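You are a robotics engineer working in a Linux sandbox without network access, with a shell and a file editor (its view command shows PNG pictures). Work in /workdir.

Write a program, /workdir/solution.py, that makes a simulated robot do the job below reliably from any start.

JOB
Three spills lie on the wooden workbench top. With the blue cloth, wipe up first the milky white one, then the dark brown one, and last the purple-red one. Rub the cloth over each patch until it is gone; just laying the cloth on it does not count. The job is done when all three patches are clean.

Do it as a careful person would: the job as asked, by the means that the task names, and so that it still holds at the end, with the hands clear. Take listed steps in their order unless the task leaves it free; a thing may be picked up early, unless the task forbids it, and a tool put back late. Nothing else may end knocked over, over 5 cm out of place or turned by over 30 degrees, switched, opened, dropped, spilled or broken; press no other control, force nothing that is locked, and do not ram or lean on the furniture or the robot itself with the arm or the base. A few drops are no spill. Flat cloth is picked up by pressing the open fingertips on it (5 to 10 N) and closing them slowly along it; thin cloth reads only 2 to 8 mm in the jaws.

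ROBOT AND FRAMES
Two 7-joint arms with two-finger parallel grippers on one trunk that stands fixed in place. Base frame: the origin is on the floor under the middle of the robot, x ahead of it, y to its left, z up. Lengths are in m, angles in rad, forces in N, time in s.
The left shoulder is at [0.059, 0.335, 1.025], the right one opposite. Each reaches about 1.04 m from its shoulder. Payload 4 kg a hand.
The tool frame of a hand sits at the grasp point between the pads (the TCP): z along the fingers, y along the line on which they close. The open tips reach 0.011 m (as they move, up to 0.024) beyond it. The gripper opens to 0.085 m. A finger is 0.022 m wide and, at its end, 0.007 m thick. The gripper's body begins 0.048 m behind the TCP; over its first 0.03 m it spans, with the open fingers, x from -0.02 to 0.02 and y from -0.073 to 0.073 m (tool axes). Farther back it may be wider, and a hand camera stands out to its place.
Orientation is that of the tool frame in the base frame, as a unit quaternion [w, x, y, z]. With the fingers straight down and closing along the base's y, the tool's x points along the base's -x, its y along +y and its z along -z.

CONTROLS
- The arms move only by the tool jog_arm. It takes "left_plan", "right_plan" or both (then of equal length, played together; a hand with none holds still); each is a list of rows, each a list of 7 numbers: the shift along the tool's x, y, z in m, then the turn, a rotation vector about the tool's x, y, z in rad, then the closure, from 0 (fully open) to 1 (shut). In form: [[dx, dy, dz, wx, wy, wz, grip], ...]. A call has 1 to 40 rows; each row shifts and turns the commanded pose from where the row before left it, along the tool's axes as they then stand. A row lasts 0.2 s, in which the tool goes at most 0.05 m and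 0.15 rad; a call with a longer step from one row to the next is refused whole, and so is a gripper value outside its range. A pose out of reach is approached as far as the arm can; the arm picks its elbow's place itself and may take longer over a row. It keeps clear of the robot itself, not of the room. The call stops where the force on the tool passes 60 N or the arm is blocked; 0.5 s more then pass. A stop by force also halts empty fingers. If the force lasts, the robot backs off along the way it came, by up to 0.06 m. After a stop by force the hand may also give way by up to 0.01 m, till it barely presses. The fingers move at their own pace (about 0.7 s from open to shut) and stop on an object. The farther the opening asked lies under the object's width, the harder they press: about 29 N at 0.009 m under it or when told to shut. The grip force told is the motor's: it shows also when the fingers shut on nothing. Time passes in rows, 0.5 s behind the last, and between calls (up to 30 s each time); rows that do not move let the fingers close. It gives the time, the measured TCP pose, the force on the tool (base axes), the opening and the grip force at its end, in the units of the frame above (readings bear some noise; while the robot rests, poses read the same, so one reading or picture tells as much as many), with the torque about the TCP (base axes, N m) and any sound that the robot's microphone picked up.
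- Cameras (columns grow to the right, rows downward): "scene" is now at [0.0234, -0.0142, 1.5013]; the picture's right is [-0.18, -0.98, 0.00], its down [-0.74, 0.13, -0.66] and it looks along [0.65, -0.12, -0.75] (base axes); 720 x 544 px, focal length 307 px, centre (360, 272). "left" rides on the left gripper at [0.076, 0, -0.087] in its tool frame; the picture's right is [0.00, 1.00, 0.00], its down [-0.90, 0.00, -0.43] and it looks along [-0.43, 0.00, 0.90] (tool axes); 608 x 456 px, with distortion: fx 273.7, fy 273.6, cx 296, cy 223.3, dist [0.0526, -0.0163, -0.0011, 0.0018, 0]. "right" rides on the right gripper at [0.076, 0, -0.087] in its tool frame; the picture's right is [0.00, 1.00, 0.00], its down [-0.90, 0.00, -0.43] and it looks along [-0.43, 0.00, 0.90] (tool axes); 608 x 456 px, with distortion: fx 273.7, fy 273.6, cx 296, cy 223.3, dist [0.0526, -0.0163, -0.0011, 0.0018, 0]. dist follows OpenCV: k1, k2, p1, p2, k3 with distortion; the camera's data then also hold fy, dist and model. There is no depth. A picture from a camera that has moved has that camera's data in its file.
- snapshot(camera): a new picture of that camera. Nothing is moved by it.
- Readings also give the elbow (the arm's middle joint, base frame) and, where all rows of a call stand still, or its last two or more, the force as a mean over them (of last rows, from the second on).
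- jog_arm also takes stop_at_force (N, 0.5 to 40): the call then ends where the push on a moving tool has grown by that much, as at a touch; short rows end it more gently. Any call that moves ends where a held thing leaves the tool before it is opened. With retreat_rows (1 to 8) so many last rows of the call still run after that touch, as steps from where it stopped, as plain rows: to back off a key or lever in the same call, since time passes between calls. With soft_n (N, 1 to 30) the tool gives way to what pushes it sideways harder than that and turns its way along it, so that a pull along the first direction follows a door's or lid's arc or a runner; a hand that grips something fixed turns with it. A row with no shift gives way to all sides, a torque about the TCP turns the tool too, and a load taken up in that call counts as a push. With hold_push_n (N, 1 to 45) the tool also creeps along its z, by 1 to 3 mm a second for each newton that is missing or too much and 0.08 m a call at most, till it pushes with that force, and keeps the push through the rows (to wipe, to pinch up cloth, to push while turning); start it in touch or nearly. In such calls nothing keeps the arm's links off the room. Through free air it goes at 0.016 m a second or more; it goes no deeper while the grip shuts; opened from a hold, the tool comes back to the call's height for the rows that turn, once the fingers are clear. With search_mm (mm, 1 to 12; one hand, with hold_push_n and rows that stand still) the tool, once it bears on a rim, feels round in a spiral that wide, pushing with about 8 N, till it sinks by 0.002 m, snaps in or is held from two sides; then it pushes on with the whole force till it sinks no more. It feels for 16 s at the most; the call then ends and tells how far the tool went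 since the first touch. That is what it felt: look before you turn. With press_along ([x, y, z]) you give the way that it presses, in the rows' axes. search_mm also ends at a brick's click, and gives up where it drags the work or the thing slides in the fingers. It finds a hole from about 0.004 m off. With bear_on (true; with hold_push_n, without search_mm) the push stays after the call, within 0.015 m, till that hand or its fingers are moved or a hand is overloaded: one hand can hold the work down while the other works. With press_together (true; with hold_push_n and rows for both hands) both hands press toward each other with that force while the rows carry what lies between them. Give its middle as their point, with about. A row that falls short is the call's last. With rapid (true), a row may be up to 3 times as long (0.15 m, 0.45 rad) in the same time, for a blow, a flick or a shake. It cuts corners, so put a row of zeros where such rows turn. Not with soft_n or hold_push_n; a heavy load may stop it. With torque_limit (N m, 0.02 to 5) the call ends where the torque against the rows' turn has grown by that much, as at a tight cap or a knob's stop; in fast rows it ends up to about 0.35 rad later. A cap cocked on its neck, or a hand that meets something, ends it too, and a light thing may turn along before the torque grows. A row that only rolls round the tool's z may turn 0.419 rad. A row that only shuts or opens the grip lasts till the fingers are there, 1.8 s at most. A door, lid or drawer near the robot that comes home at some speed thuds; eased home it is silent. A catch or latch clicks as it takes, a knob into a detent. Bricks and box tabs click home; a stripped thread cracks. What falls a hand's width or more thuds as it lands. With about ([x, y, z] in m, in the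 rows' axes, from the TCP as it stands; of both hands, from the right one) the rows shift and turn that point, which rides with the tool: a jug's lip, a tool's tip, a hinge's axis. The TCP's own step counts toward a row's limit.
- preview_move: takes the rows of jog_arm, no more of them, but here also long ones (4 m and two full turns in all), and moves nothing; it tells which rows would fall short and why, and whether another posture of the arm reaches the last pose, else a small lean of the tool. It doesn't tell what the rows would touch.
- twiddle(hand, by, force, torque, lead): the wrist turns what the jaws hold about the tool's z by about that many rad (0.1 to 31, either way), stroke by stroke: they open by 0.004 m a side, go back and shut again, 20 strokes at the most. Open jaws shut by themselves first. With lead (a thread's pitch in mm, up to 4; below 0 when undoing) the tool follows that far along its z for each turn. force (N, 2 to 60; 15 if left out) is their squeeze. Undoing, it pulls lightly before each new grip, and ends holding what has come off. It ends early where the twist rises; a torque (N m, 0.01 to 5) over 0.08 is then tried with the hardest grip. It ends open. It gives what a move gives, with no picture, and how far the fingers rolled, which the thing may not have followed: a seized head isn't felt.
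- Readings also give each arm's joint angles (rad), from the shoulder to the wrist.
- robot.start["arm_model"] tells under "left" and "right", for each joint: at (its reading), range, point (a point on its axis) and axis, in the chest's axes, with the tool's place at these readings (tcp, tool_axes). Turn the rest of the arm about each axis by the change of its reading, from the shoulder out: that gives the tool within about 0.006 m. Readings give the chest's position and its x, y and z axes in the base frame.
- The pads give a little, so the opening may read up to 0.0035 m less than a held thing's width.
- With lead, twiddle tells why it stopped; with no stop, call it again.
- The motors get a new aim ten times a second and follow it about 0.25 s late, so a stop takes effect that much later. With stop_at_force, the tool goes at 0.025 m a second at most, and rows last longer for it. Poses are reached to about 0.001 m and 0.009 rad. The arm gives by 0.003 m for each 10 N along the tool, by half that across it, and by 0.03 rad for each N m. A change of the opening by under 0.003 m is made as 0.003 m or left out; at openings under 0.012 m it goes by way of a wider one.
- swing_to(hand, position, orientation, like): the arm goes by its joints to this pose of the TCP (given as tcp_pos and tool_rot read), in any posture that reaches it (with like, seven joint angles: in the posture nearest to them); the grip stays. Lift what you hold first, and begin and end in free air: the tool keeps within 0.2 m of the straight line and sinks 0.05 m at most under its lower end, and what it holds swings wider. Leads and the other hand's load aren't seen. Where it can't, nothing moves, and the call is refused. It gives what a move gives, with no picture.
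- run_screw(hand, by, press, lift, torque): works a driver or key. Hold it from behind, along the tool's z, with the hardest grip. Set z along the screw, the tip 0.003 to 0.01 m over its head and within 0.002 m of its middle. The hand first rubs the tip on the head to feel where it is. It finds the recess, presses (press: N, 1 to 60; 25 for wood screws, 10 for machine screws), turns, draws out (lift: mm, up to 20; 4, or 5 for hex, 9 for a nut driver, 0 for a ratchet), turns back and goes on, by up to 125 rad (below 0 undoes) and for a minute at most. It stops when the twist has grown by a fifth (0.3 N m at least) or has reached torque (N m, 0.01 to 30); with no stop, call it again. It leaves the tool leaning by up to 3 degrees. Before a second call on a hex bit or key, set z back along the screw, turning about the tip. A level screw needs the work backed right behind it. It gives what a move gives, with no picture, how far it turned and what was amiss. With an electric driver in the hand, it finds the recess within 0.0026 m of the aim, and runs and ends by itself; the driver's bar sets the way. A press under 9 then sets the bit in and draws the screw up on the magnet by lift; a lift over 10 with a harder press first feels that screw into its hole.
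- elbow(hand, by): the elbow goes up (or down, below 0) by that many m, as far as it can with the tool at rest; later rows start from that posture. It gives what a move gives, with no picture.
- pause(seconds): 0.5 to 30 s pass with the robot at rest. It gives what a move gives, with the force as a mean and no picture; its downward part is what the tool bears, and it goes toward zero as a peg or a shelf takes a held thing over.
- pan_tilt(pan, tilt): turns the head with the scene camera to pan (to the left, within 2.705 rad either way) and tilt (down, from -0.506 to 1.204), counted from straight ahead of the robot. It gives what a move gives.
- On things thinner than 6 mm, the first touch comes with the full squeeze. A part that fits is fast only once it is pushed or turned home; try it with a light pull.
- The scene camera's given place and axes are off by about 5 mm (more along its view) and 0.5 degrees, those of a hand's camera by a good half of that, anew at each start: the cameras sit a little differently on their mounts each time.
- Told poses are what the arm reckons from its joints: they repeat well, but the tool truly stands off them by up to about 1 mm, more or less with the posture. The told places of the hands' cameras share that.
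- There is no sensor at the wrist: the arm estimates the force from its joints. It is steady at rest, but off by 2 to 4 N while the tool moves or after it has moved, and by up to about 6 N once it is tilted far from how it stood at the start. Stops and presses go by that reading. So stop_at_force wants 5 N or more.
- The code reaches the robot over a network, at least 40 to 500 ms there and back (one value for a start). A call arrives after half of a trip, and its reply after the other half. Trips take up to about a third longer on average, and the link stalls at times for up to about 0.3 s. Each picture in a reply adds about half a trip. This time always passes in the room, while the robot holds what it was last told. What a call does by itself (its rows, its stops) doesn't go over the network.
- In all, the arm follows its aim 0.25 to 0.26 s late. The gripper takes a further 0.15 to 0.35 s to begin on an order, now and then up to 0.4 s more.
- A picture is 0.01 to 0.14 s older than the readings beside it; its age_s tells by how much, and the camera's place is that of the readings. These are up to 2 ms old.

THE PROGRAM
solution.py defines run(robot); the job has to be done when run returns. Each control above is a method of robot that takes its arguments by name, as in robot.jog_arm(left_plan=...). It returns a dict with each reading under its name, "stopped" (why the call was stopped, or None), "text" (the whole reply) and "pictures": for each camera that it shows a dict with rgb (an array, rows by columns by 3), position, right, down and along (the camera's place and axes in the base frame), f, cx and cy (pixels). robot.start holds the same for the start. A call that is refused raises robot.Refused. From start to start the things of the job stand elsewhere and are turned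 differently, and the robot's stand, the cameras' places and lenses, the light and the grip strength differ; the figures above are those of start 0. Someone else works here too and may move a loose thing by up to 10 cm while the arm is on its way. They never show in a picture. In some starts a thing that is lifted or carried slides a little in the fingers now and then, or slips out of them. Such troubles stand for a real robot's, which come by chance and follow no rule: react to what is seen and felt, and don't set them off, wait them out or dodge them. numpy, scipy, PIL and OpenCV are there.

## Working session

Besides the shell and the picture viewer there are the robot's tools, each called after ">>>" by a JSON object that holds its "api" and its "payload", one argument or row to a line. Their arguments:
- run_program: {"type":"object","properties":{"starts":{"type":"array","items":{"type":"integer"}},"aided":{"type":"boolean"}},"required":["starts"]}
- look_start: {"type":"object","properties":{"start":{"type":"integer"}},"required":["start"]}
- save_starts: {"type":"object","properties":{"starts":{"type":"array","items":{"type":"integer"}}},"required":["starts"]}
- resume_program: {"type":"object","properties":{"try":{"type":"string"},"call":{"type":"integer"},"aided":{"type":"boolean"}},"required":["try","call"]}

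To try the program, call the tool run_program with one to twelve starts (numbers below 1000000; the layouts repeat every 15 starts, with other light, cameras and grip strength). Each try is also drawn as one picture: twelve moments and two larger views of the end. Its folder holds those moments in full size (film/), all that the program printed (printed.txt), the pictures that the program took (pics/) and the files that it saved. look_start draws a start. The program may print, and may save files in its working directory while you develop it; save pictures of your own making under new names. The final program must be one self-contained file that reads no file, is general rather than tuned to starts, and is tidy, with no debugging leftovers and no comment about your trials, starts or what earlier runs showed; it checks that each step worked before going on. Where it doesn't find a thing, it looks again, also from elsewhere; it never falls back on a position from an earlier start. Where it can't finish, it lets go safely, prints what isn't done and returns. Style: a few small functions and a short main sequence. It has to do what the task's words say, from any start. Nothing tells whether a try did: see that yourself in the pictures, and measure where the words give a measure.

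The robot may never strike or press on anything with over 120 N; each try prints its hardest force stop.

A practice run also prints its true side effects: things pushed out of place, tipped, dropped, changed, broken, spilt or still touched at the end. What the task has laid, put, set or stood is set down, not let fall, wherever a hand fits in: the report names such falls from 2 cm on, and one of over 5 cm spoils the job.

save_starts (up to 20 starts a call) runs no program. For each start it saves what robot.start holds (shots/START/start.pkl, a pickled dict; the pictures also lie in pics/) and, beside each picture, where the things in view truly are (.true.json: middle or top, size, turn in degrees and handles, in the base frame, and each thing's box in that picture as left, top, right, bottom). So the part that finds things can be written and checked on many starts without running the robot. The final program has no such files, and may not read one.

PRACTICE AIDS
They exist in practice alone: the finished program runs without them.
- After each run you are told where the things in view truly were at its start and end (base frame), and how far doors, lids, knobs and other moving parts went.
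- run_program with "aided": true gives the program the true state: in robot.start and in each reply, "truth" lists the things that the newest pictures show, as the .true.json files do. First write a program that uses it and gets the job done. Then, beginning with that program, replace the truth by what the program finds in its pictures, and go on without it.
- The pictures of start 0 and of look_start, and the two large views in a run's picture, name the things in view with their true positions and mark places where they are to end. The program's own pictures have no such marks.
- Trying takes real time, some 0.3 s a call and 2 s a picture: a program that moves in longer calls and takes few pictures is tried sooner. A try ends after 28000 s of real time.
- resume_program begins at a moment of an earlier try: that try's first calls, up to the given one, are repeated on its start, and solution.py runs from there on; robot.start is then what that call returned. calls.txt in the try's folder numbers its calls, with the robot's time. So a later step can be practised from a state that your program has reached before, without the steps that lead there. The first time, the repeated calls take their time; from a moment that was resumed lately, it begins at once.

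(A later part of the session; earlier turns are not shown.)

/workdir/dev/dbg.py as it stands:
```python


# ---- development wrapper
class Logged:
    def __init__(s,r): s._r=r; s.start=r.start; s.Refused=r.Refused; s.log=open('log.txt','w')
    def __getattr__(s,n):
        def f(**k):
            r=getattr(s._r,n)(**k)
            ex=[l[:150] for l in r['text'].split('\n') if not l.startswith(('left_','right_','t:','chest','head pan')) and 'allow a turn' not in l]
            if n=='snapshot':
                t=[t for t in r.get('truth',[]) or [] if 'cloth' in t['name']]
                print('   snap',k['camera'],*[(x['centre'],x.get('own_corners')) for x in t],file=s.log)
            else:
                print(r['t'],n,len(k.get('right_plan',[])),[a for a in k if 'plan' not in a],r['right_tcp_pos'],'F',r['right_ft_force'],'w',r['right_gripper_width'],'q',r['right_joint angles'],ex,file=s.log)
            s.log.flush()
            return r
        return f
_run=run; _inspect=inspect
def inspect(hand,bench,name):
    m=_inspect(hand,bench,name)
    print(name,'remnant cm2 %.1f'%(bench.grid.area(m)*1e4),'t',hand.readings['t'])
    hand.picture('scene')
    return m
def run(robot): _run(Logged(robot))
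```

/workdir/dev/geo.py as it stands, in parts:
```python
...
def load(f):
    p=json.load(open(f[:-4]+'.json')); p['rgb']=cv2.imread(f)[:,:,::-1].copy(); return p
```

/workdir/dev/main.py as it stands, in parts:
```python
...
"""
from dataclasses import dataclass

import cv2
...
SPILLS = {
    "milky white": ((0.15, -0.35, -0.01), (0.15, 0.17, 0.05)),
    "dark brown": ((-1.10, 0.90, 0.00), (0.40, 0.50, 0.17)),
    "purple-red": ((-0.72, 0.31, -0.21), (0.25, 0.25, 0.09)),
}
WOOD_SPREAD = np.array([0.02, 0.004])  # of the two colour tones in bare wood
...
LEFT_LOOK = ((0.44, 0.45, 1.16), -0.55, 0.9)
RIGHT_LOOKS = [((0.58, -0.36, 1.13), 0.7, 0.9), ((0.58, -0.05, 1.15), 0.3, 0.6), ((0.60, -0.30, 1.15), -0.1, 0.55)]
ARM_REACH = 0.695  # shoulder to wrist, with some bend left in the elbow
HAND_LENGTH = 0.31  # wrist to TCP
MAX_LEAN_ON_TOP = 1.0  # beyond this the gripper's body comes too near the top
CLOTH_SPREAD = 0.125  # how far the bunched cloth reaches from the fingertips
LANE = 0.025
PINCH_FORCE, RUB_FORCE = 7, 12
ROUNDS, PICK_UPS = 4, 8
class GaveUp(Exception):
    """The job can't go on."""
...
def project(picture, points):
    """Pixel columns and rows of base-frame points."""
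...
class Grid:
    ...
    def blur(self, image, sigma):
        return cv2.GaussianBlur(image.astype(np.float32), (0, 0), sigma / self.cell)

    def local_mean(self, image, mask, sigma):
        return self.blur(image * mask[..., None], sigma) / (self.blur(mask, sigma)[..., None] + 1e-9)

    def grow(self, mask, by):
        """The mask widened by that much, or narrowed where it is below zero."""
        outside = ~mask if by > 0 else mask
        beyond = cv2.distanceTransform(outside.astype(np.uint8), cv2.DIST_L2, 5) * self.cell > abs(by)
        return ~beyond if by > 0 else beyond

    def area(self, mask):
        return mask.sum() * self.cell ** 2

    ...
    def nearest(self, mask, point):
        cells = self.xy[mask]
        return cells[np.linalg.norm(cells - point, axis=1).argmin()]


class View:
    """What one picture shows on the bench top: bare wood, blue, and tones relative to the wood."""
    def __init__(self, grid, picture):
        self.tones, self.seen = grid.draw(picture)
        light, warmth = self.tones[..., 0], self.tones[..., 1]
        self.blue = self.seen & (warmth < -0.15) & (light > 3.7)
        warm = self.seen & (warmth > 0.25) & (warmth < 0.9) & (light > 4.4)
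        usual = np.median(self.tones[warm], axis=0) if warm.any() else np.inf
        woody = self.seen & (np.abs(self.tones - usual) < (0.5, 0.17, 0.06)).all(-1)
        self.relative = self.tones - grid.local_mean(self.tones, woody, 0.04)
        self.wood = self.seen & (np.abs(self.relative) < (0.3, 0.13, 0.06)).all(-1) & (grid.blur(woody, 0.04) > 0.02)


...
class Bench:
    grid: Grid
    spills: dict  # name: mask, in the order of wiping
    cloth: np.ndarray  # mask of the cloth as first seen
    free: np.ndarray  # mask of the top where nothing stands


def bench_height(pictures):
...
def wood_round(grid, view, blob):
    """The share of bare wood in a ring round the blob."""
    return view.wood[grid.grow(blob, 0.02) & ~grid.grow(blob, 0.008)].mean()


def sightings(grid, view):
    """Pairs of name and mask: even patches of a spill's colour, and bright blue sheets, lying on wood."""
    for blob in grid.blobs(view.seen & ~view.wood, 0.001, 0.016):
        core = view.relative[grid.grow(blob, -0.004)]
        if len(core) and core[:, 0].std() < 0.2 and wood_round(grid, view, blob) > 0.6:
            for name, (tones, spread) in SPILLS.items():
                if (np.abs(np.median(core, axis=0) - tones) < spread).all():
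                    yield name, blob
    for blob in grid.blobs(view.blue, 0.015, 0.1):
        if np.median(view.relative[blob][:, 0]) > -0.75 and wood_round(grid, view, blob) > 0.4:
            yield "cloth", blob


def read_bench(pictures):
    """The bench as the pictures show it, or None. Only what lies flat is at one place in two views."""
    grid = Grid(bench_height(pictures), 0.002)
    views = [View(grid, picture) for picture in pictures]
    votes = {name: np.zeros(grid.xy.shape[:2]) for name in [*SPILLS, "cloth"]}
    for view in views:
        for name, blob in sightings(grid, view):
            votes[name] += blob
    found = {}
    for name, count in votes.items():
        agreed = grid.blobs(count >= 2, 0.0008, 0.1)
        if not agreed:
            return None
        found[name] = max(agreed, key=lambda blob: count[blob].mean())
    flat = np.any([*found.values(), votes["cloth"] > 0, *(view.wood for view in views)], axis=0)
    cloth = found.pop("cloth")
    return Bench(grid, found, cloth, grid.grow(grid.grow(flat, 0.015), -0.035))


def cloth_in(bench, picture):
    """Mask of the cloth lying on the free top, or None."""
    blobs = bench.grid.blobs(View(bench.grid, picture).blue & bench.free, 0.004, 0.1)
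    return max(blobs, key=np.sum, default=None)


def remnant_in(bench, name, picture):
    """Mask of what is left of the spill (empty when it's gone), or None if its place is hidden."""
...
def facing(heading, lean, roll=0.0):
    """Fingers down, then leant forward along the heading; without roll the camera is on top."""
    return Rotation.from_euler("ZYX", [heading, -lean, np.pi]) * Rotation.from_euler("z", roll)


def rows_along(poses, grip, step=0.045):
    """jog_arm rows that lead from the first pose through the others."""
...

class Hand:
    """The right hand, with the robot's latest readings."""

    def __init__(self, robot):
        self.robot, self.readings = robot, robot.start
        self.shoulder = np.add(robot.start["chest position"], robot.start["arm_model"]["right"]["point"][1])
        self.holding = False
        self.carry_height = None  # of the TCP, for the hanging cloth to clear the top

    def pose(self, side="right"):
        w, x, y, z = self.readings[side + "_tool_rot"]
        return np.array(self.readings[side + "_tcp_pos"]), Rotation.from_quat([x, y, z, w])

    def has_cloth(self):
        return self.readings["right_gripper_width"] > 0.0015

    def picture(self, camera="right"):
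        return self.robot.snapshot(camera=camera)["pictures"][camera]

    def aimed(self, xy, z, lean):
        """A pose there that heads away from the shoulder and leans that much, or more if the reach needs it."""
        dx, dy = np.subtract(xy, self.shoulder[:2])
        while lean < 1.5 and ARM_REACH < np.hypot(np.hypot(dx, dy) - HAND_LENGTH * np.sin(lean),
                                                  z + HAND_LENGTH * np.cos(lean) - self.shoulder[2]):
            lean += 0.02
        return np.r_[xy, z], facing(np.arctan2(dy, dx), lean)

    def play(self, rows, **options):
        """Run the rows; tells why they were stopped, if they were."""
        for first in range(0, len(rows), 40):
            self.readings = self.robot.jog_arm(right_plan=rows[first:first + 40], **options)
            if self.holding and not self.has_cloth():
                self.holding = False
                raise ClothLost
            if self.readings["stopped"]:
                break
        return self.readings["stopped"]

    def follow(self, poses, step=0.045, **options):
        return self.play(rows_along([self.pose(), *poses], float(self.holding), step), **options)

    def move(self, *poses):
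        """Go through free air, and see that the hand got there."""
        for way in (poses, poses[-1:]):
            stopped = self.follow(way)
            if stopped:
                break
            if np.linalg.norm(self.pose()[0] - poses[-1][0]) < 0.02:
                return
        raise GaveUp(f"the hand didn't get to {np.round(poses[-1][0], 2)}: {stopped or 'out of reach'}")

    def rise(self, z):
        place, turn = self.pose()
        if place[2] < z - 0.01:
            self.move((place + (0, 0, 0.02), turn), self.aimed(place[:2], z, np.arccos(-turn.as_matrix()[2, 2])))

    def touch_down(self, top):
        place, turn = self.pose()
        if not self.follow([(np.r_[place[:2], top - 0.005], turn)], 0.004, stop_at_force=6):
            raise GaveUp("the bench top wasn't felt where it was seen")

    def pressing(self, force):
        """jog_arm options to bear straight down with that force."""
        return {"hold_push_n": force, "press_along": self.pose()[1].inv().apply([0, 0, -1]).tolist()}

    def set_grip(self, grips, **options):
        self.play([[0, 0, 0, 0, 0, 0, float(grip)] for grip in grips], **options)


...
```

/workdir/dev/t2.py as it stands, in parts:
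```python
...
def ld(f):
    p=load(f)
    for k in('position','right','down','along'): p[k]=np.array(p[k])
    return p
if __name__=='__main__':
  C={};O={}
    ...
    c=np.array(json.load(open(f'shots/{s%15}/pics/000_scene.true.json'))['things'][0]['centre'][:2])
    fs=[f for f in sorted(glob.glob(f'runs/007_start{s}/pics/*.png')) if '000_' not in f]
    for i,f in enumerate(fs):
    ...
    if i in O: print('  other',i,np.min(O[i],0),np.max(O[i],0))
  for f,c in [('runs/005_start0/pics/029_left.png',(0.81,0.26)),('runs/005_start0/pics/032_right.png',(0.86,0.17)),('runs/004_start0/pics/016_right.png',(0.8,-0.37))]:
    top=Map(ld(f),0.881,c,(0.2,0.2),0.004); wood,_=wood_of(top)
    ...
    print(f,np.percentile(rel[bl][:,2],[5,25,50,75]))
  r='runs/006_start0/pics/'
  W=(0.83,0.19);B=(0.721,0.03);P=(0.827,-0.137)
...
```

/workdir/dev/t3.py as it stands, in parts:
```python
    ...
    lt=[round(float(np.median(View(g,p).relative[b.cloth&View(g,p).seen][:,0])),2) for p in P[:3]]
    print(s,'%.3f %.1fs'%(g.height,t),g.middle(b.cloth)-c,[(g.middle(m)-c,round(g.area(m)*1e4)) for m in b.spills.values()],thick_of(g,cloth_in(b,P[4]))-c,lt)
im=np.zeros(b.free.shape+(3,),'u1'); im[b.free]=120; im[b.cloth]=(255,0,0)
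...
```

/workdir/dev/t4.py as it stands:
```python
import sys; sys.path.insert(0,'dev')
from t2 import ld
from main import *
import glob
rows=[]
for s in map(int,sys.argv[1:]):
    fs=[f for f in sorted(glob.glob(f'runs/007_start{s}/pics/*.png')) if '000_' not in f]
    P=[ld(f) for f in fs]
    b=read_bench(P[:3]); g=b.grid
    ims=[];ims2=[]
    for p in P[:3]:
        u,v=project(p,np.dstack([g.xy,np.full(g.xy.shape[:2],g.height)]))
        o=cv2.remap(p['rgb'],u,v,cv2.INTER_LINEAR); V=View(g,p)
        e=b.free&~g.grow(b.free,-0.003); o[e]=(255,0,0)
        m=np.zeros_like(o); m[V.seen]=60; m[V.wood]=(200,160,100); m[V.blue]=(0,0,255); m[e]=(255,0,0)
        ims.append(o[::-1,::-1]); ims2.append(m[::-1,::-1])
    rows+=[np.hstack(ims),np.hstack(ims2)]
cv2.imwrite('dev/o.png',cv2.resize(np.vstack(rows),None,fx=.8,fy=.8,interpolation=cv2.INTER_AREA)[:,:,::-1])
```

View /workdir/dev/o.png

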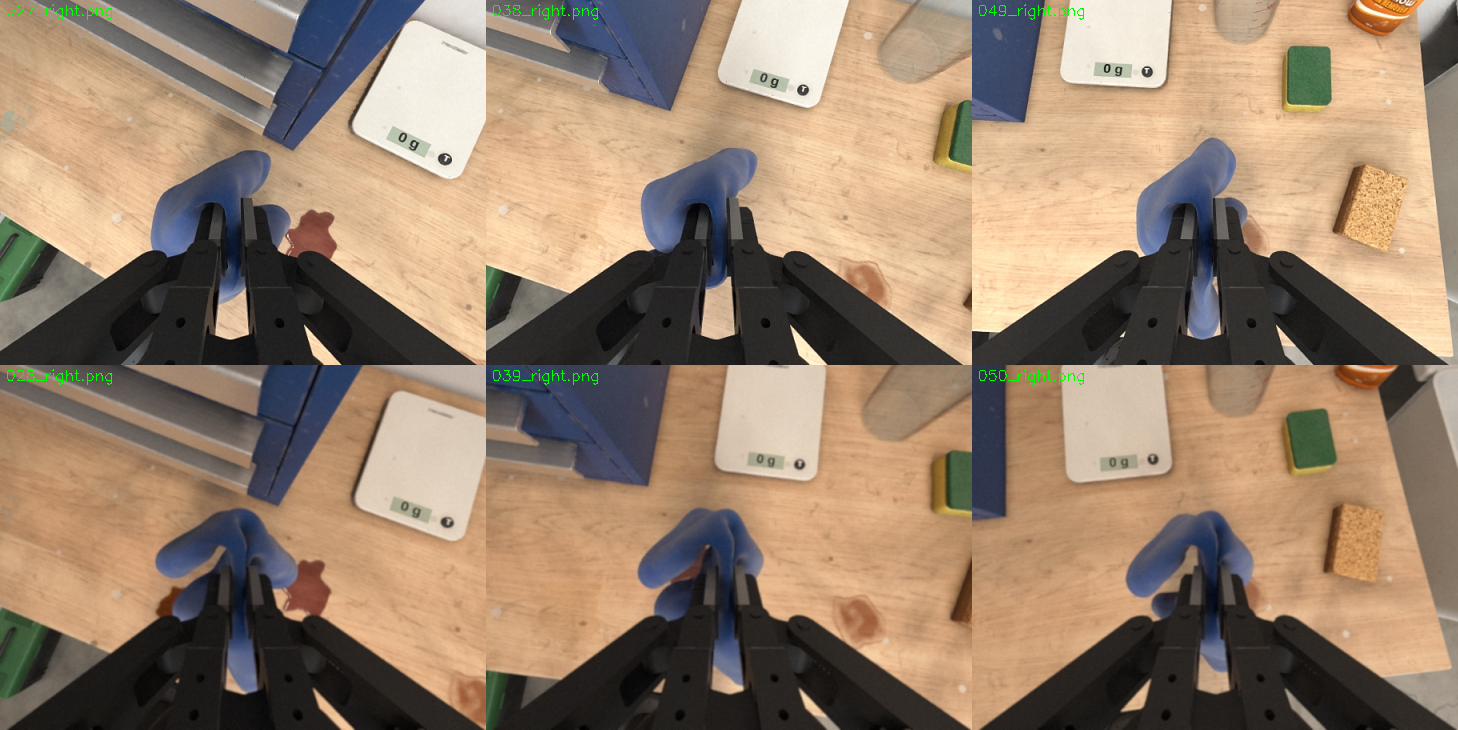

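```bash
cd /workdir && cp dev/main.py dev/main_v1.py && python - <<'E'
s=open('dev/main.py').read()
def rep(a,b):
    global s
    assert s.count(a)==1,(s.count(a),a)
    s=s.replace(a,b)
rep('''MAX_LEAN_ON_TOP = 1.0  # beyond this the gripper's body comes too near the top
''','''LEAN_ON_TOP = 1.0  # beyond this the gripper's body comes too near the top
REACH_ON_TOP = 0.985  # shoulder to fingertips, at that lean
''')
rep('''        usual = np.median(self.tones[warm], axis=0) if warm.any() else np.inf
        woody = self.seen & (np.abs(self.tones - usual) < (0.5, 0.17, 0.06)).all(-1)
''','''        self.usual = np.median(self.tones[warm], axis=0) if warm.any() else np.full(3, np.inf)
        woody = self.seen & (np.abs(self.tones - self.usual) < (0.5, 0.17, 0.06)).all(-1)
''')
rep('''    free: np.ndarray  # mask of the top where nothing stands
''','''    free: np.ndarray  # mask of the top where nothing stands
    workable: np.ndarray  # mask of where the fingertips reach and have room
''')
rep('''    """Pairs of name and mask: even patches of a spill's colour, and bright blue sheets, lying on wood."""''',
'''    """Pairs of name and mask: even patches of a spill's colour, and the lightest blue sheet, lying on wood."""''')
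rep('''    for blob in grid.blobs(view.blue, 0.015, 0.1):
        if np.median(view.relative[blob][:, 0]) > -0.75 and wood_round(grid, view, blob) > 0.4:
            yield "cloth", blob
''','''    sheets = [blob for blob in grid.blobs(view.blue, 0.015, 0.1) if wood_round(grid, view, blob) > 0.4]
    lightness = [np.median(view.tones[blob][:, 0]) - view.usual[0] for blob in sheets]
    if sheets and max(lightness) > -0.65:
        yield "cloth", sheets[np.argmax(lightness)]
''')
rep('def read_bench(pictures):','def read_bench(pictures, shoulder):')
rep('''    flat = np.any([*found.values(), votes["cloth"] > 0, *(view.wood for view in views)], axis=0)
    cloth = found.pop("cloth")
    return Bench(grid, found, cloth, grid.grow(grid.grow(flat, 0.015), -0.035))
''','''    cloth = grid.grow(found.pop("cloth"), 0.06) & (votes["cloth"] > 0)
    bare = np.any([view.wood for view in views], axis=0) & ~np.any([view.blue for view in views], axis=0)
    free = grid.grow(grid.grow(np.any([bare, cloth, *found.values()], axis=0), 0.015), -0.035)
    in_reach = np.linalg.norm(grid.xy - shoulder[:2], axis=-1) < REACH_ON_TOP
    return Bench(grid, found, cloth, free, grid.grow(free, -0.035) & in_reach)
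''')
rep('''    """Mask of the cloth lying on the free top, or None."""
    blobs = bench.grid.blobs(View(bench.grid, picture).blue & bench.free, 0.004, 0.1)
    return max(blobs, key=np.sum, default=None)
''','''    """Mask of the cloth lying on the free top within reach, or None."""
    blobs = bench.grid.blobs(View(bench.grid, picture).blue & bench.free, 0.004, 0.1)
    return max((blob for blob in blobs if (blob & bench.workable).any()), key=np.sum, default=None)
''')
i=s.index('class Hand:')
s=s[:i]+'''class Hand:
    """The right hand, with the robot's latest readings."""

    def __init__(self, robot):
        self.robot, self.readings = robot, robot.start
        self.shoulder = np.add(robot.start["chest position"], robot.start["arm_model"]["right"]["point"][1])
        self.holding = False
        self.carry_height = None  # of the TCP, for the hanging cloth to clear the top

    def pose(self, side="right"):
        w, x, y, z = self.readings[side + "_tool_rot"]
        return np.array(self.readings[side + "_tcp_pos"]), Rotation.from_quat([x, y, z, w])

    def has_cloth(self):
        return self.readings["right_gripper_width"] > 0.0015

    def picture(self, camera="right"):
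        return self.robot.snapshot(camera=camera)["pictures"][camera]

    def aimed(self, xy, z, lean, most=1.45):
        """A pose there that heads away from the shoulder and leans that much, or more if the reach needs it."""
        dx, dy = np.subtract(xy, self.shoulder[:2])
        while lean < most and ARM_REACH < np.hypot(np.hypot(dx, dy) - HAND_LENGTH * np.sin(lean),
                                                   z + HAND_LENGTH * np.cos(lean) - self.shoulder[2]):
            lean += 0.01
        return np.r_[xy, z], facing(np.arctan2(dy, dx), lean)

    def play(self, rows, **options):
        """Run the rows; tells why they were stopped, if they were."""
        for first in range(0, len(rows), 40):
            self.readings = self.robot.jog_arm(right_plan=rows[first:first + 40], **options)
            stopped = self.readings["stopped"]
            if stopped and self.holding:
                self.readings = self.robot.jog_arm(right_plan=[[0, 0, 0, 0, 0, 0, 1]])  # emptied jaws shut
            if self.holding and not self.has_cloth():
                self.holding = False
                raise ClothLost
            if stopped:
                return stopped
        return None

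    def follow(self, poses, step=0.045, **options):
        return self.play(rows_along([self.pose(), *poses], float(self.holding), step), **options)

    def move(self, *poses):
        """Go through free air, and see that the hand got there."""
        for way in (poses, poses[-1:]):
            stopped = self.follow(way) or ""
            if np.linalg.norm(self.pose()[0] - poses[-1][0]) < 0.02:
                return
            if "force" in stopped or "block" in stopped:
                break
        raise GaveUp(f"the hand didn't get to {np.round(poses[-1][0], 2)}: {stopped or 'out of reach'}")

    def rise(self, z):
        place, turn = self.pose()
        if place[2] < z - 0.01:
            self.move((place + (0, 0, 0.02), turn), self.aimed(place[:2], z, np.arccos(-turn.as_matrix()[2, 2])))

    def touch_down(self, top):
        place, turn = self.pose()
        if not self.follow([(np.r_[place[:2], top - 0.005], turn)], 0.004, stop_at_force=6):
            raise GaveUp("the bench top wasn't felt where it was seen")

    def pressing(self, force):
        """jog_arm options to bear straight down with that force."""
        return {"hold_push_n": force, "press_along": self.pose()[1].inv().apply([0, 0, -1]).tolist()}

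    def set_grip(self, grips, **options):
        self.play([[0, 0, 0, 0, 0, 0, float(grip)] for grip in grips], **options)

    def release(self):
        self.holding = False
        self.set_grip([0.7, 0.35, 0, 0])


# ---------------------------------------------------------------- the steps

def clear_the_view(hand):
    """Take both hands aside, rolled over so that their cameras are on top, and face the bench."""
    plans = {}
    for side, (place, heading, lean), roll in (("left", LEFT_LOOK, np.pi / 2), ("right", RIGHT_LOOKS[0], -np.pi / 2)):
        start = hand.pose(side)
        half_way = ((start[0] + place) / 2, facing(heading / 3, lean / 3, roll))
        plans[side + "_plan"] = rows_along([start, half_way, (place, facing(heading, lean))], 0)
    count = max(map(len, plans.values()))
    hand.robot.jog_arm(**{name: rows + [[0] * 7] * (count - len(rows)) for name, rows in plans.items()})
    hand.readings = hand.robot.pan_tilt(pan=0.0, tilt=0.72)


def look_around(hand):
    """Yield pictures of all cameras, with the right hand at another place each time."""
    for place, heading, lean in RIGHT_LOOKS:
        if np.linalg.norm(hand.pose()[0] - place) > 0.02:
            hand.move((place, facing(heading, lean)))
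        yield [hand.picture(camera) for camera in ("scene", "right", "left")]


def survey(hand):
    clear_the_view(hand)
    for pictures in look_around(hand):
        bench = read_bench(pictures, hand.shoulder)
        if bench:
            return bench
    raise GaveUp("the cloth and the three spills weren't all found")


def search_cloth(hand, bench):
    hand.rise(bench.grid.height + LOOK_HEIGHT)
    for pictures in look_around(hand):
        for picture in pictures:
            cloth = cloth_in(bench, picture)
            if cloth is not None:
                return cloth
    raise GaveUp("the cloth isn't within reach on the bench top")


def pinch_spot(bench, cloth):
    """The workable spot with the most cloth round it."""
    return bench.grid.xy[bench.workable][bench.grid.blur(cloth, 0.05)[bench.workable].argmax()]


def look_down_on(hand, bench, spot):
    """The cloth as the hand's camera sees it from over that spot, or None."""
    hand.move(hand.aimed(spot - (0.08, 0), bench.grid.height + LOOK_HEIGHT, 0.45))
    return cloth_in(bench, hand.picture())


def pick_up(hand, bench, cloth):
    """Pinch the cloth up by its middle; cloth is where it was last seen. Gives the pinch pose, or None."""
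    grid, top = bench.grid, bench.grid.height
    for _ in range(3):
        spot = pinch_spot(bench, cloth)
        cloth = look_down_on(hand, bench, spot)
        if cloth is None:
            return None
        if np.linalg.norm(pinch_spot(bench, cloth) - spot) < 0.04:
            break
    spread_out = grid.area(cloth) > 0.8 * grid.area(bench.cloth)
    place, turn = hand.aimed(pinch_spot(bench, cloth), top + 0.05, 0.26 if spread_out else 0.7, LEAN_ON_TOP)
    hand.move((place + (0, 0, 0.04), turn), (place, turn))
    hand.touch_down(top)
    if spread_out and any(grid.area(View(grid, hand.picture(camera)).wood & grid.grow(cloth, -0.025)) > 0.001
                          for camera in ("right", "scene")):
        return None  # it was moved meanwhile
    hand.set_grip([0] * 3 + list(np.linspace(0, 1, 14)[1:]) + [1] * 2, **hand.pressing(PINCH_FORCE))
    hand.holding = hand.has_cloth()
    hand.carry_height = top + (0.23 if spread_out else 0.30)
    return (place, turn) if hand.holding else None


def strokes(bench, patch, waiting):
    """Fingertip points that cross the patch lane by lane, both ways, clear of things and of the waiting spills."""
    grid, allowed = bench.grid, bench.workable.copy()
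    for spill in waiting:
        allowed &= ~grid.grow(spill, CLOTH_SPREAD)
    middle = grid.middle(patch)
    half = np.maximum(np.ptp(grid.xy[patch], axis=0) / 2 + 0.01, 0.04)
    away = np.sign(middle - grid.middle(waiting[0])) if waiting else np.ones(2)
    points = []
    for along in (1, 0):
        across = 1 - along
        width = half[across] - LANE / 2
        for lane in np.linspace(width, -width, int(np.ceil(2 * width / LANE)) + 1):
            ends = np.zeros((2, 2))
            ends[:, along], ends[:, across] = (half[along], -half[along]), lane
            points += list(ends if len(points) % 4 == 0 else ends[::-1])
    return [grid.nearest(allowed, middle + away * point) for point in points], away


def rub(hand, bench, patch, waiting):
    """Lay the cloth down so that it trails away from the waiting spills, rub the patch and lift it again."""
    top = bench.grid.height
    points, away = strokes(bench, patch, waiting)
    farthest = max(points, key=lambda point: np.linalg.norm(point - hand.shoulder[:2]))
    turn = hand.aimed(farthest, top + 0.035, 0.8, LEAN_ON_TOP)[1]
    tips = turn.apply([0, 0, 0.018])[:2]
    beside = bench.grid.middle(patch) + (-0.02, 0.11 * away[1])
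    hand.move(hand.aimed(beside, hand.carry_height, 0.8), hand.aimed(beside, hand.carry_height - 0.07, 0.8),
              (np.r_[points[0] - tips, top + 0.06], turn))
    hand.touch_down(top)
    place, turn = hand.pose()
    hand.follow([(np.r_[point - tips, place[2]], turn) for point in points[1:]], 0.025, **hand.pressing(RUB_FORCE))
    hand.rise(hand.carry_height)


def inspect(hand, bench, name):
    """Hold the cloth aside, over the bench, and look at what is left of the spill."""
    grid = bench.grid
    x = np.mean([grid.middle(patch)[0] for patch in bench.spills.values()])
    for back, aside in ((0, 0.22), (0, 0.30), (0.08, 0.26)):
        hand.move(hand.aimed((x - back, grid.middle(bench.spills[name])[1] - aside), hand.carry_height, 0.6))
        remnant = remnant_in(bench, name, hand.picture())
        if remnant is not None:
            return remnant
    return bench.spills[name]


def lay_down(hand, bench, home):
    """Set the cloth down at the pose it was taken from and draw the open hand back. Tells if it lies there."""
    place, turn = home
    hand.rise(hand.carry_height)
    hand.move(hand.aimed(place[:2], hand.carry_height, 0.45), (place + (0, 0, 0.015), turn))
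    hand.touch_down(bench.grid.height)
    hand.release()
    hand.rise(bench.grid.height + LOOK_HEIGHT)
    cloth = look_down_on(hand, bench, place[:2])
    return cloth is not None and np.linalg.norm(bench.grid.middle(cloth) - place[:2]) < 0.08


# ---------------------------------------------------------------- the job

class Job:
    """The steps that need the cloth in hand. Whenever it slips out, it is picked up again."""

    def __init__(self, hand, bench):
        self.hand, self.bench = hand, bench
        self.home, self.pick_ups = None, 0

    def take_cloth(self):
        hand = self.hand
        while not hand.holding:
            self.pick_ups += 1
            if self.pick_ups > PICK_UPS:
                raise GaveUp("the cloth doesn't stay in the fingers")
            cloth = self.bench.cloth if self.pick_ups == 1 else search_cloth(hand, self.bench)
            pose = pick_up(hand, self.bench, cloth)
            self.home = self.home or pose
        hand.rise(hand.carry_height)

    def with_cloth(self, step, *arguments):
        while True:
            try:
                self.take_cloth()
                return step(self.hand, self.bench, *arguments)
            except ClothLost:
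                print("The cloth slipped out; picking it up again.")

    def wipe(self, name, later):
        patch, waiting = self.bench.spills[name], [self.bench.spills[other] for other in later]
        for _ in range(ROUNDS):
            self.with_cloth(rub, patch, waiting)
            patch = self.with_cloth(inspect, name)
            if not patch.any():
                return
        raise GaveUp(f"the {name} spill doesn't come off")

    def put_cloth_back(self):
        while not self.with_cloth(lay_down, self.home):
            print("The cloth isn't at its place yet.")

    def let_go(self):
        """Leave the cloth on the bench and the hand clear of it, as far as the arm can still move."""
        with suppress(GaveUp, ClothLost, self.hand.robot.Refused):
            if self.hand.holding:
                lay_down(self.hand, self.bench, self.home)
        with suppress(GaveUp, self.hand.robot.Refused):
            self.hand.release()
            self.hand.rise(self.bench.grid.height + LOOK_HEIGHT)


def run(robot):
    hand, job, dirty = Hand(robot), None, list(SPILLS)
    try:
        job = Job(hand, survey(hand))
        while dirty:
            job.wipe(dirty[0], dirty[1:])
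            print(f"The {dirty.pop(0)} spill is gone.")
        job.put_cloth_back()
    except (GaveUp, robot.Refused) as reason:
        if job:
            job.let_go()
        print(f"Stopped: {reason}. Not done:", ", ".join(f"the {name} spill" for name in dirty) or "putting the cloth back")
'''
rep('from dataclasses import dataclass\n','from contextlib import suppress\nfrom dataclasses import dataclass\n')
rep('LANE = 0.025\n','LOOK_HEIGHT = 0.23  # of the TCP over the top\nLANE = 0.025\n')
open('dev/main.py','w').write(s)
E
sed -i 's/read_bench(P\[:3\])/read_bench(P[:3],np.array([0.06,-0.335,1.025]))/; s/thick_of(g,/pinch_spot(b,/' dev/t3.py dev/t4.py
sed -i 's/e=b.free&~g.grow(b.free,-0.003);/e=b.free\&~g.grow(b.free,-0.003)|b.workable\&~g.grow(b.workable,-0.003);/' dev/t4.py
python dev/t3.py; python dev/t4.py 33 29
```

```text
5.551115123125783e-16
2 0.884 1.0s [0.006 0.001] [(array([0.04 , 0.563]), 48), (array([-0.07 ,  0.405]), 48), (array([0.038, 0.237]), 46)] [0. 0.] [-0.4, -0.19, -0.5]
6 0.881 0.8s [-0.001 -0.008] [(array([0.037, 0.56 ]), 49), (array([-0.072,  0.4  ]), 46), (array([0.034, 0.234]), 46)] [0.002 0.   ] [-0.4, -0.18, -0.49]
7 0.884 0.8s [0.003 0.004] [(array([0.04 , 0.566]), 45), (array([-0.07 ,  0.408]), 48), (array([0.038, 0.24 ]), 47)] [0.004 0.002] [-0.42, -0.2, -0.5]
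13 0.884 0.8s [ 0.006 -0.003] [(array([0.044, 0.566]), 51), (array([-0.068,  0.404]), 48), (array([0.041, 0.235]), 48)] [-0.002  0.   ] [-0.4, -0.2, -0.49]
21 0.883 0.8s [ 0.002 -0.002] [(array([0.041, 0.565]), 48), (array([-0.068,  0.405]), 49), (array([0.04 , 0.236]), 49)] [ 0.006 -0.004] [-0.37, -0.18, -0.48]
23 0.881 0.8s [ 0.007 -0.001] [(array([0.042, 0.564]), 49), (array([-0.069,  0.404]), 47), (array([0.041, 0.236]), 45)] [-0.004  0.   ] [-0.38, -0.19, -0.49]
24 0.882 0.8s [ 0.002 -0.002] [(array([0.04, 0.56]), 50), (array([-0.071,  0.4  ]), 47), (array([0.037, 0.232]), 47)] [ 0.002 -0.002] [-0.36, -0.18, -0.45]
25 0.877 0.8s [0.002 0.003] [(array([0.039, 0.568]), 49), (array([-0.07 ,  0.407]), 47), (array([0.037, 0.24 ]), 47)] [0.002 0.   ] [-0.38, -0.19, -0.45]
26 0.882 0.8s [ 0.012 -0.001] [(array([0.041, 0.564]), 50), (array([-0.069,  0.403]), 49), (array([0.038, 0.236]), 47)] [ 0.004 -0.002] [-0.4, -0.18, -0.5]
27 0.884 0.8s [0.004 0.   ] [(array([0.038, 0.561]), 50), (array([-0.071,  0.401]), 47), (array([0.037, 0.235]), 47)] [ 0.002 -0.002] [-0.41, -0.21, -0.51]
29 0.882 0.8s [0.005 0.007] [(array([0.041, 0.574]), 50), (array([-0.07,  0.41]), 49), (array([0.037, 0.243]), 47)] [0.006 0.002] [-0.39, -0.19, -0.43]
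33 0.888 0.8s [-0.002 -0.   ] [(array([0.031, 0.556]), 49), (array([-0.076,  0.398]), 44), (array([0.03 , 0.232]), 44)] [0.002 0.   ] [-0.4, -0.19, -0.53]
```

View /workdir/dev/o.png

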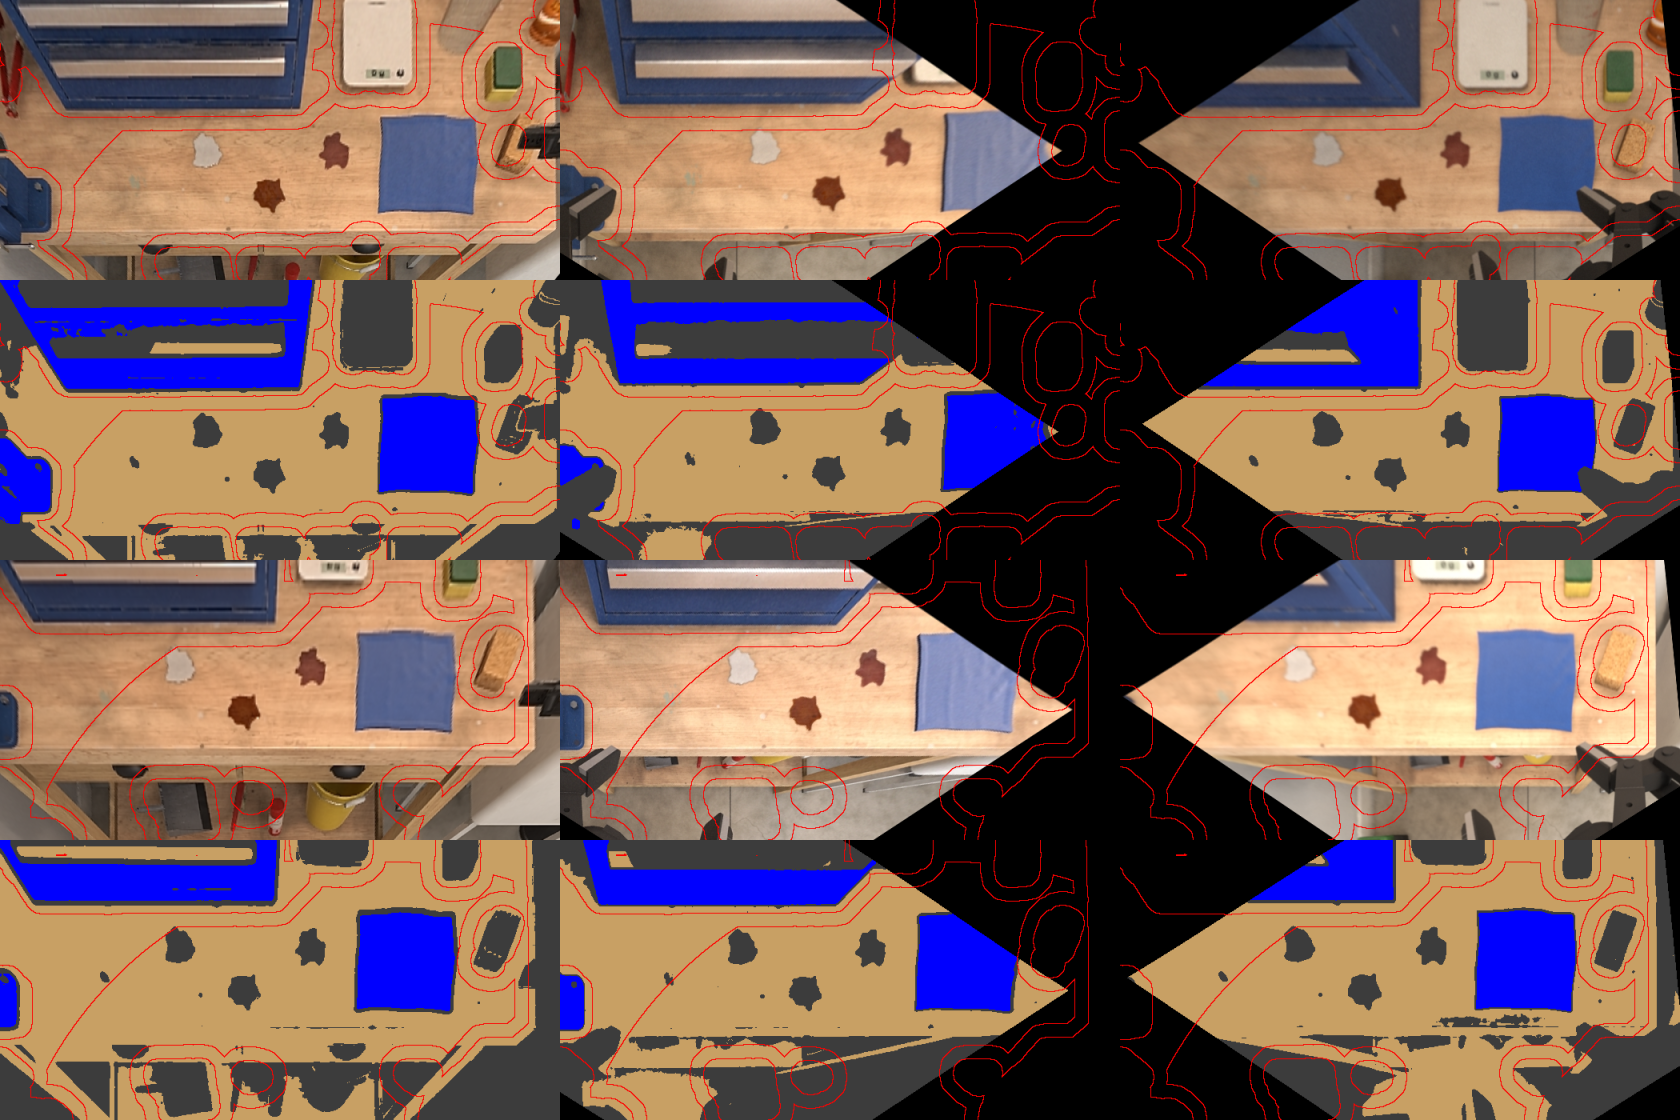

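```bash
cd /workdir && cat > dev/t6.py <<'E'
import sys; sys.path.insert(0,'dev')
from t2 import ld
from main import *
import main,glob
SH=np.array([0.06,-0.335,1.025])
def stain_of(bench,name,picture):
    grid, view, patch = bench.grid, View(bench.grid, picture), bench.spills[name]
    dark_grey = (view.relative[..., 0] < -0.7) & (view.tones[..., 1] < 0.25)
    hidden = grid.grow(~view.seen | view.blue | dark_grey, 0.012)
    wood = grid.local_mean(view.tones, view.wood & bench.free & ~hidden & ~grid.grow(patch, 0.015), 0.035)
    tint = np.array(SPILLS[name][0][1:]) / WOOD_SPREAD
    return grid.blur(view.tones - wood, 0.003)[..., 1:] / WOOD_SPREAD @ (tint / np.linalg.norm(tint)),hidden
def tile(b,name,p,label):
    g=b.grid; st,hid=stain_of(b,name,p); m=remnant_in(b,name,p)
    u,v=project(p,np.dstack([g.xy,np.full(g.xy.shape[:2],g.height)])); o=cv2.remap(p['rgb'],u,v,cv2.INTER_LINEAR)
    s=np.repeat(np.clip(128+st*20,0,255).astype('u1')[...,None],3,-1); s[hid]//=3
    if m is not None: s[m&~g.grow(m,-0.002)]=(255,0,0)
    pa=b.spills[name]; s[pa&~g.grow(pa,-0.002)]=(0,200,0)
    i,j=((g.middle(pa)-g.xy[0,0])/g.cell).astype(int)
    c=lambda a: cv2.resize(a[i-45:i+45,j-45:j+45][::-1,::-1],None,fx=2,fy=2,interpolation=cv2.INTER_NEAREST)
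    t=np.vstack([c(o),c(s)]); z=st[pa&~hid]
    cv2.putText(t,label,(2,12),0,.4,(0,0,255)); cv2.putText(t,'%s m%.1f x%.1f'%(None if m is None else round(g.area(m)*1e4,1),z.mean() if len(z) else 0,z.max() if len(z) else 0),(2,195),0,.45,(255,255,0))
    return t
def bench_of(d):
    fs=[f for f in sorted(glob.glob(d+'/pics/*.png')) if '000_' not in f]
    return read_bench([ld(f) for f in fs[:3]],SH)
if __name__=='__main__':
    b=bench_of('runs/008_start0'); N=list(SPILLS); r='runs/006_start0/pics/'
    T=[tile(b,N[k],ld(r+f+'_right.png'),f) for f,k in [('041',0),('052',0),('054',1),('062',1),('070',1),('080',2),('088',2)]]
    U=[]
    for d in('runs/008_start7','runs/008_start33'):
        b=bench_of(d)
        U+=[tile(b,N[k],ld(f),d[-7:]) for k,f in enumerate(sorted(glob.glob(d+'/pics/*right.png'))[-3:])]
    U.append(U[0]*0)
    cv2.imwrite('dev/o.png',np.vstack([np.hstack(T),np.hstack(U)])[:,:,::-1])
E
python dev/t6.py; cat dev/main.py dev/dbg.py > solution.py; python -c "import solution"
```

```text
(no output)
```

View /workdir/dev/o.png

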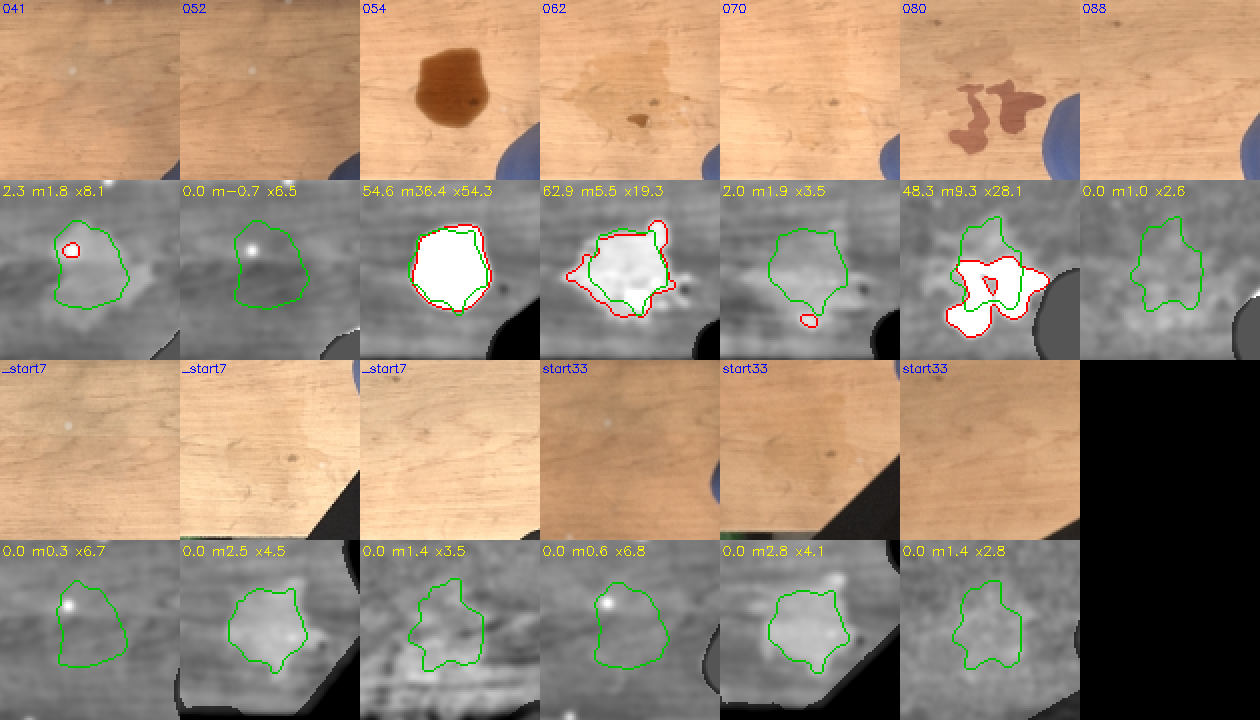

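```bash
cd /workdir && python - <<'E'
import pickle
for s in (0,7,9,3): print(s,pickle.load(open(f'shots/{s}/start.pkl','rb'))['right_tcp_pos'])
E
cat > dev/exp1.py <<'E'

# ---- experiment: fixed number of rounds
def stain_of(bench,name,picture):
    grid, view, patch = bench.grid, View(bench.grid, picture), bench.spills[name]
    dark_grey = (view.relative[..., 0] < -0.7) & (view.tones[..., 1] < 0.25)
    hidden = grid.grow(~view.seen | view.blue | dark_grey, 0.012)
    wood = grid.local_mean(view.tones, view.wood & bench.free & ~hidden & ~grid.grow(patch, 0.015), 0.035)
    tint = np.array(SPILLS[name][0][1:]) / WOOD_SPREAD
    d=(view.tones - wood)[patch&~hidden].mean(0)
    return d, d[1:] / WOOD_SPREAD @ (tint / np.linalg.norm(tint))
_rem=remnant_in; _n={}
def remnant_in(bench,name,picture):
    m=_rem(bench,name,picture)
    if m is None: return None
    _n[name]=_n.get(name,0)+1
    d,s=stain_of(bench,name,picture)
    print(name,_n[name],np.round(d,3),round(s,2))
    return bench.spills[name] if _n[name]<(3 if name!='dark brown' else 5) else m&False
ROUNDS=6
inspect=_inspect
_run2=run
def run(robot):
    global RUB_FORCE
    if round(robot.start['right_tcp_pos'][0],4) in FORCE: RUB_FORCE=FORCE[round(robot.start['right_tcp_pos'][0],4)]
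    print('force',RUB_FORCE)
    _run2(robot)
E
```

```text
0 [0.4397, -0.1363, 1.0778]
7 [0.4388, -0.135, 1.0813]
9 [0.4271, -0.1699, 1.1219]
3 [0.427, -0.1709, 1.1297]
```

```bash
cd /workdir && (cat dev/main.py dev/dbg.py dev/exp1.py; echo "FORCE={0.4271:22,0.4388:22}") > solution.py && python -c "import solution"
```

```text
(no output)
```

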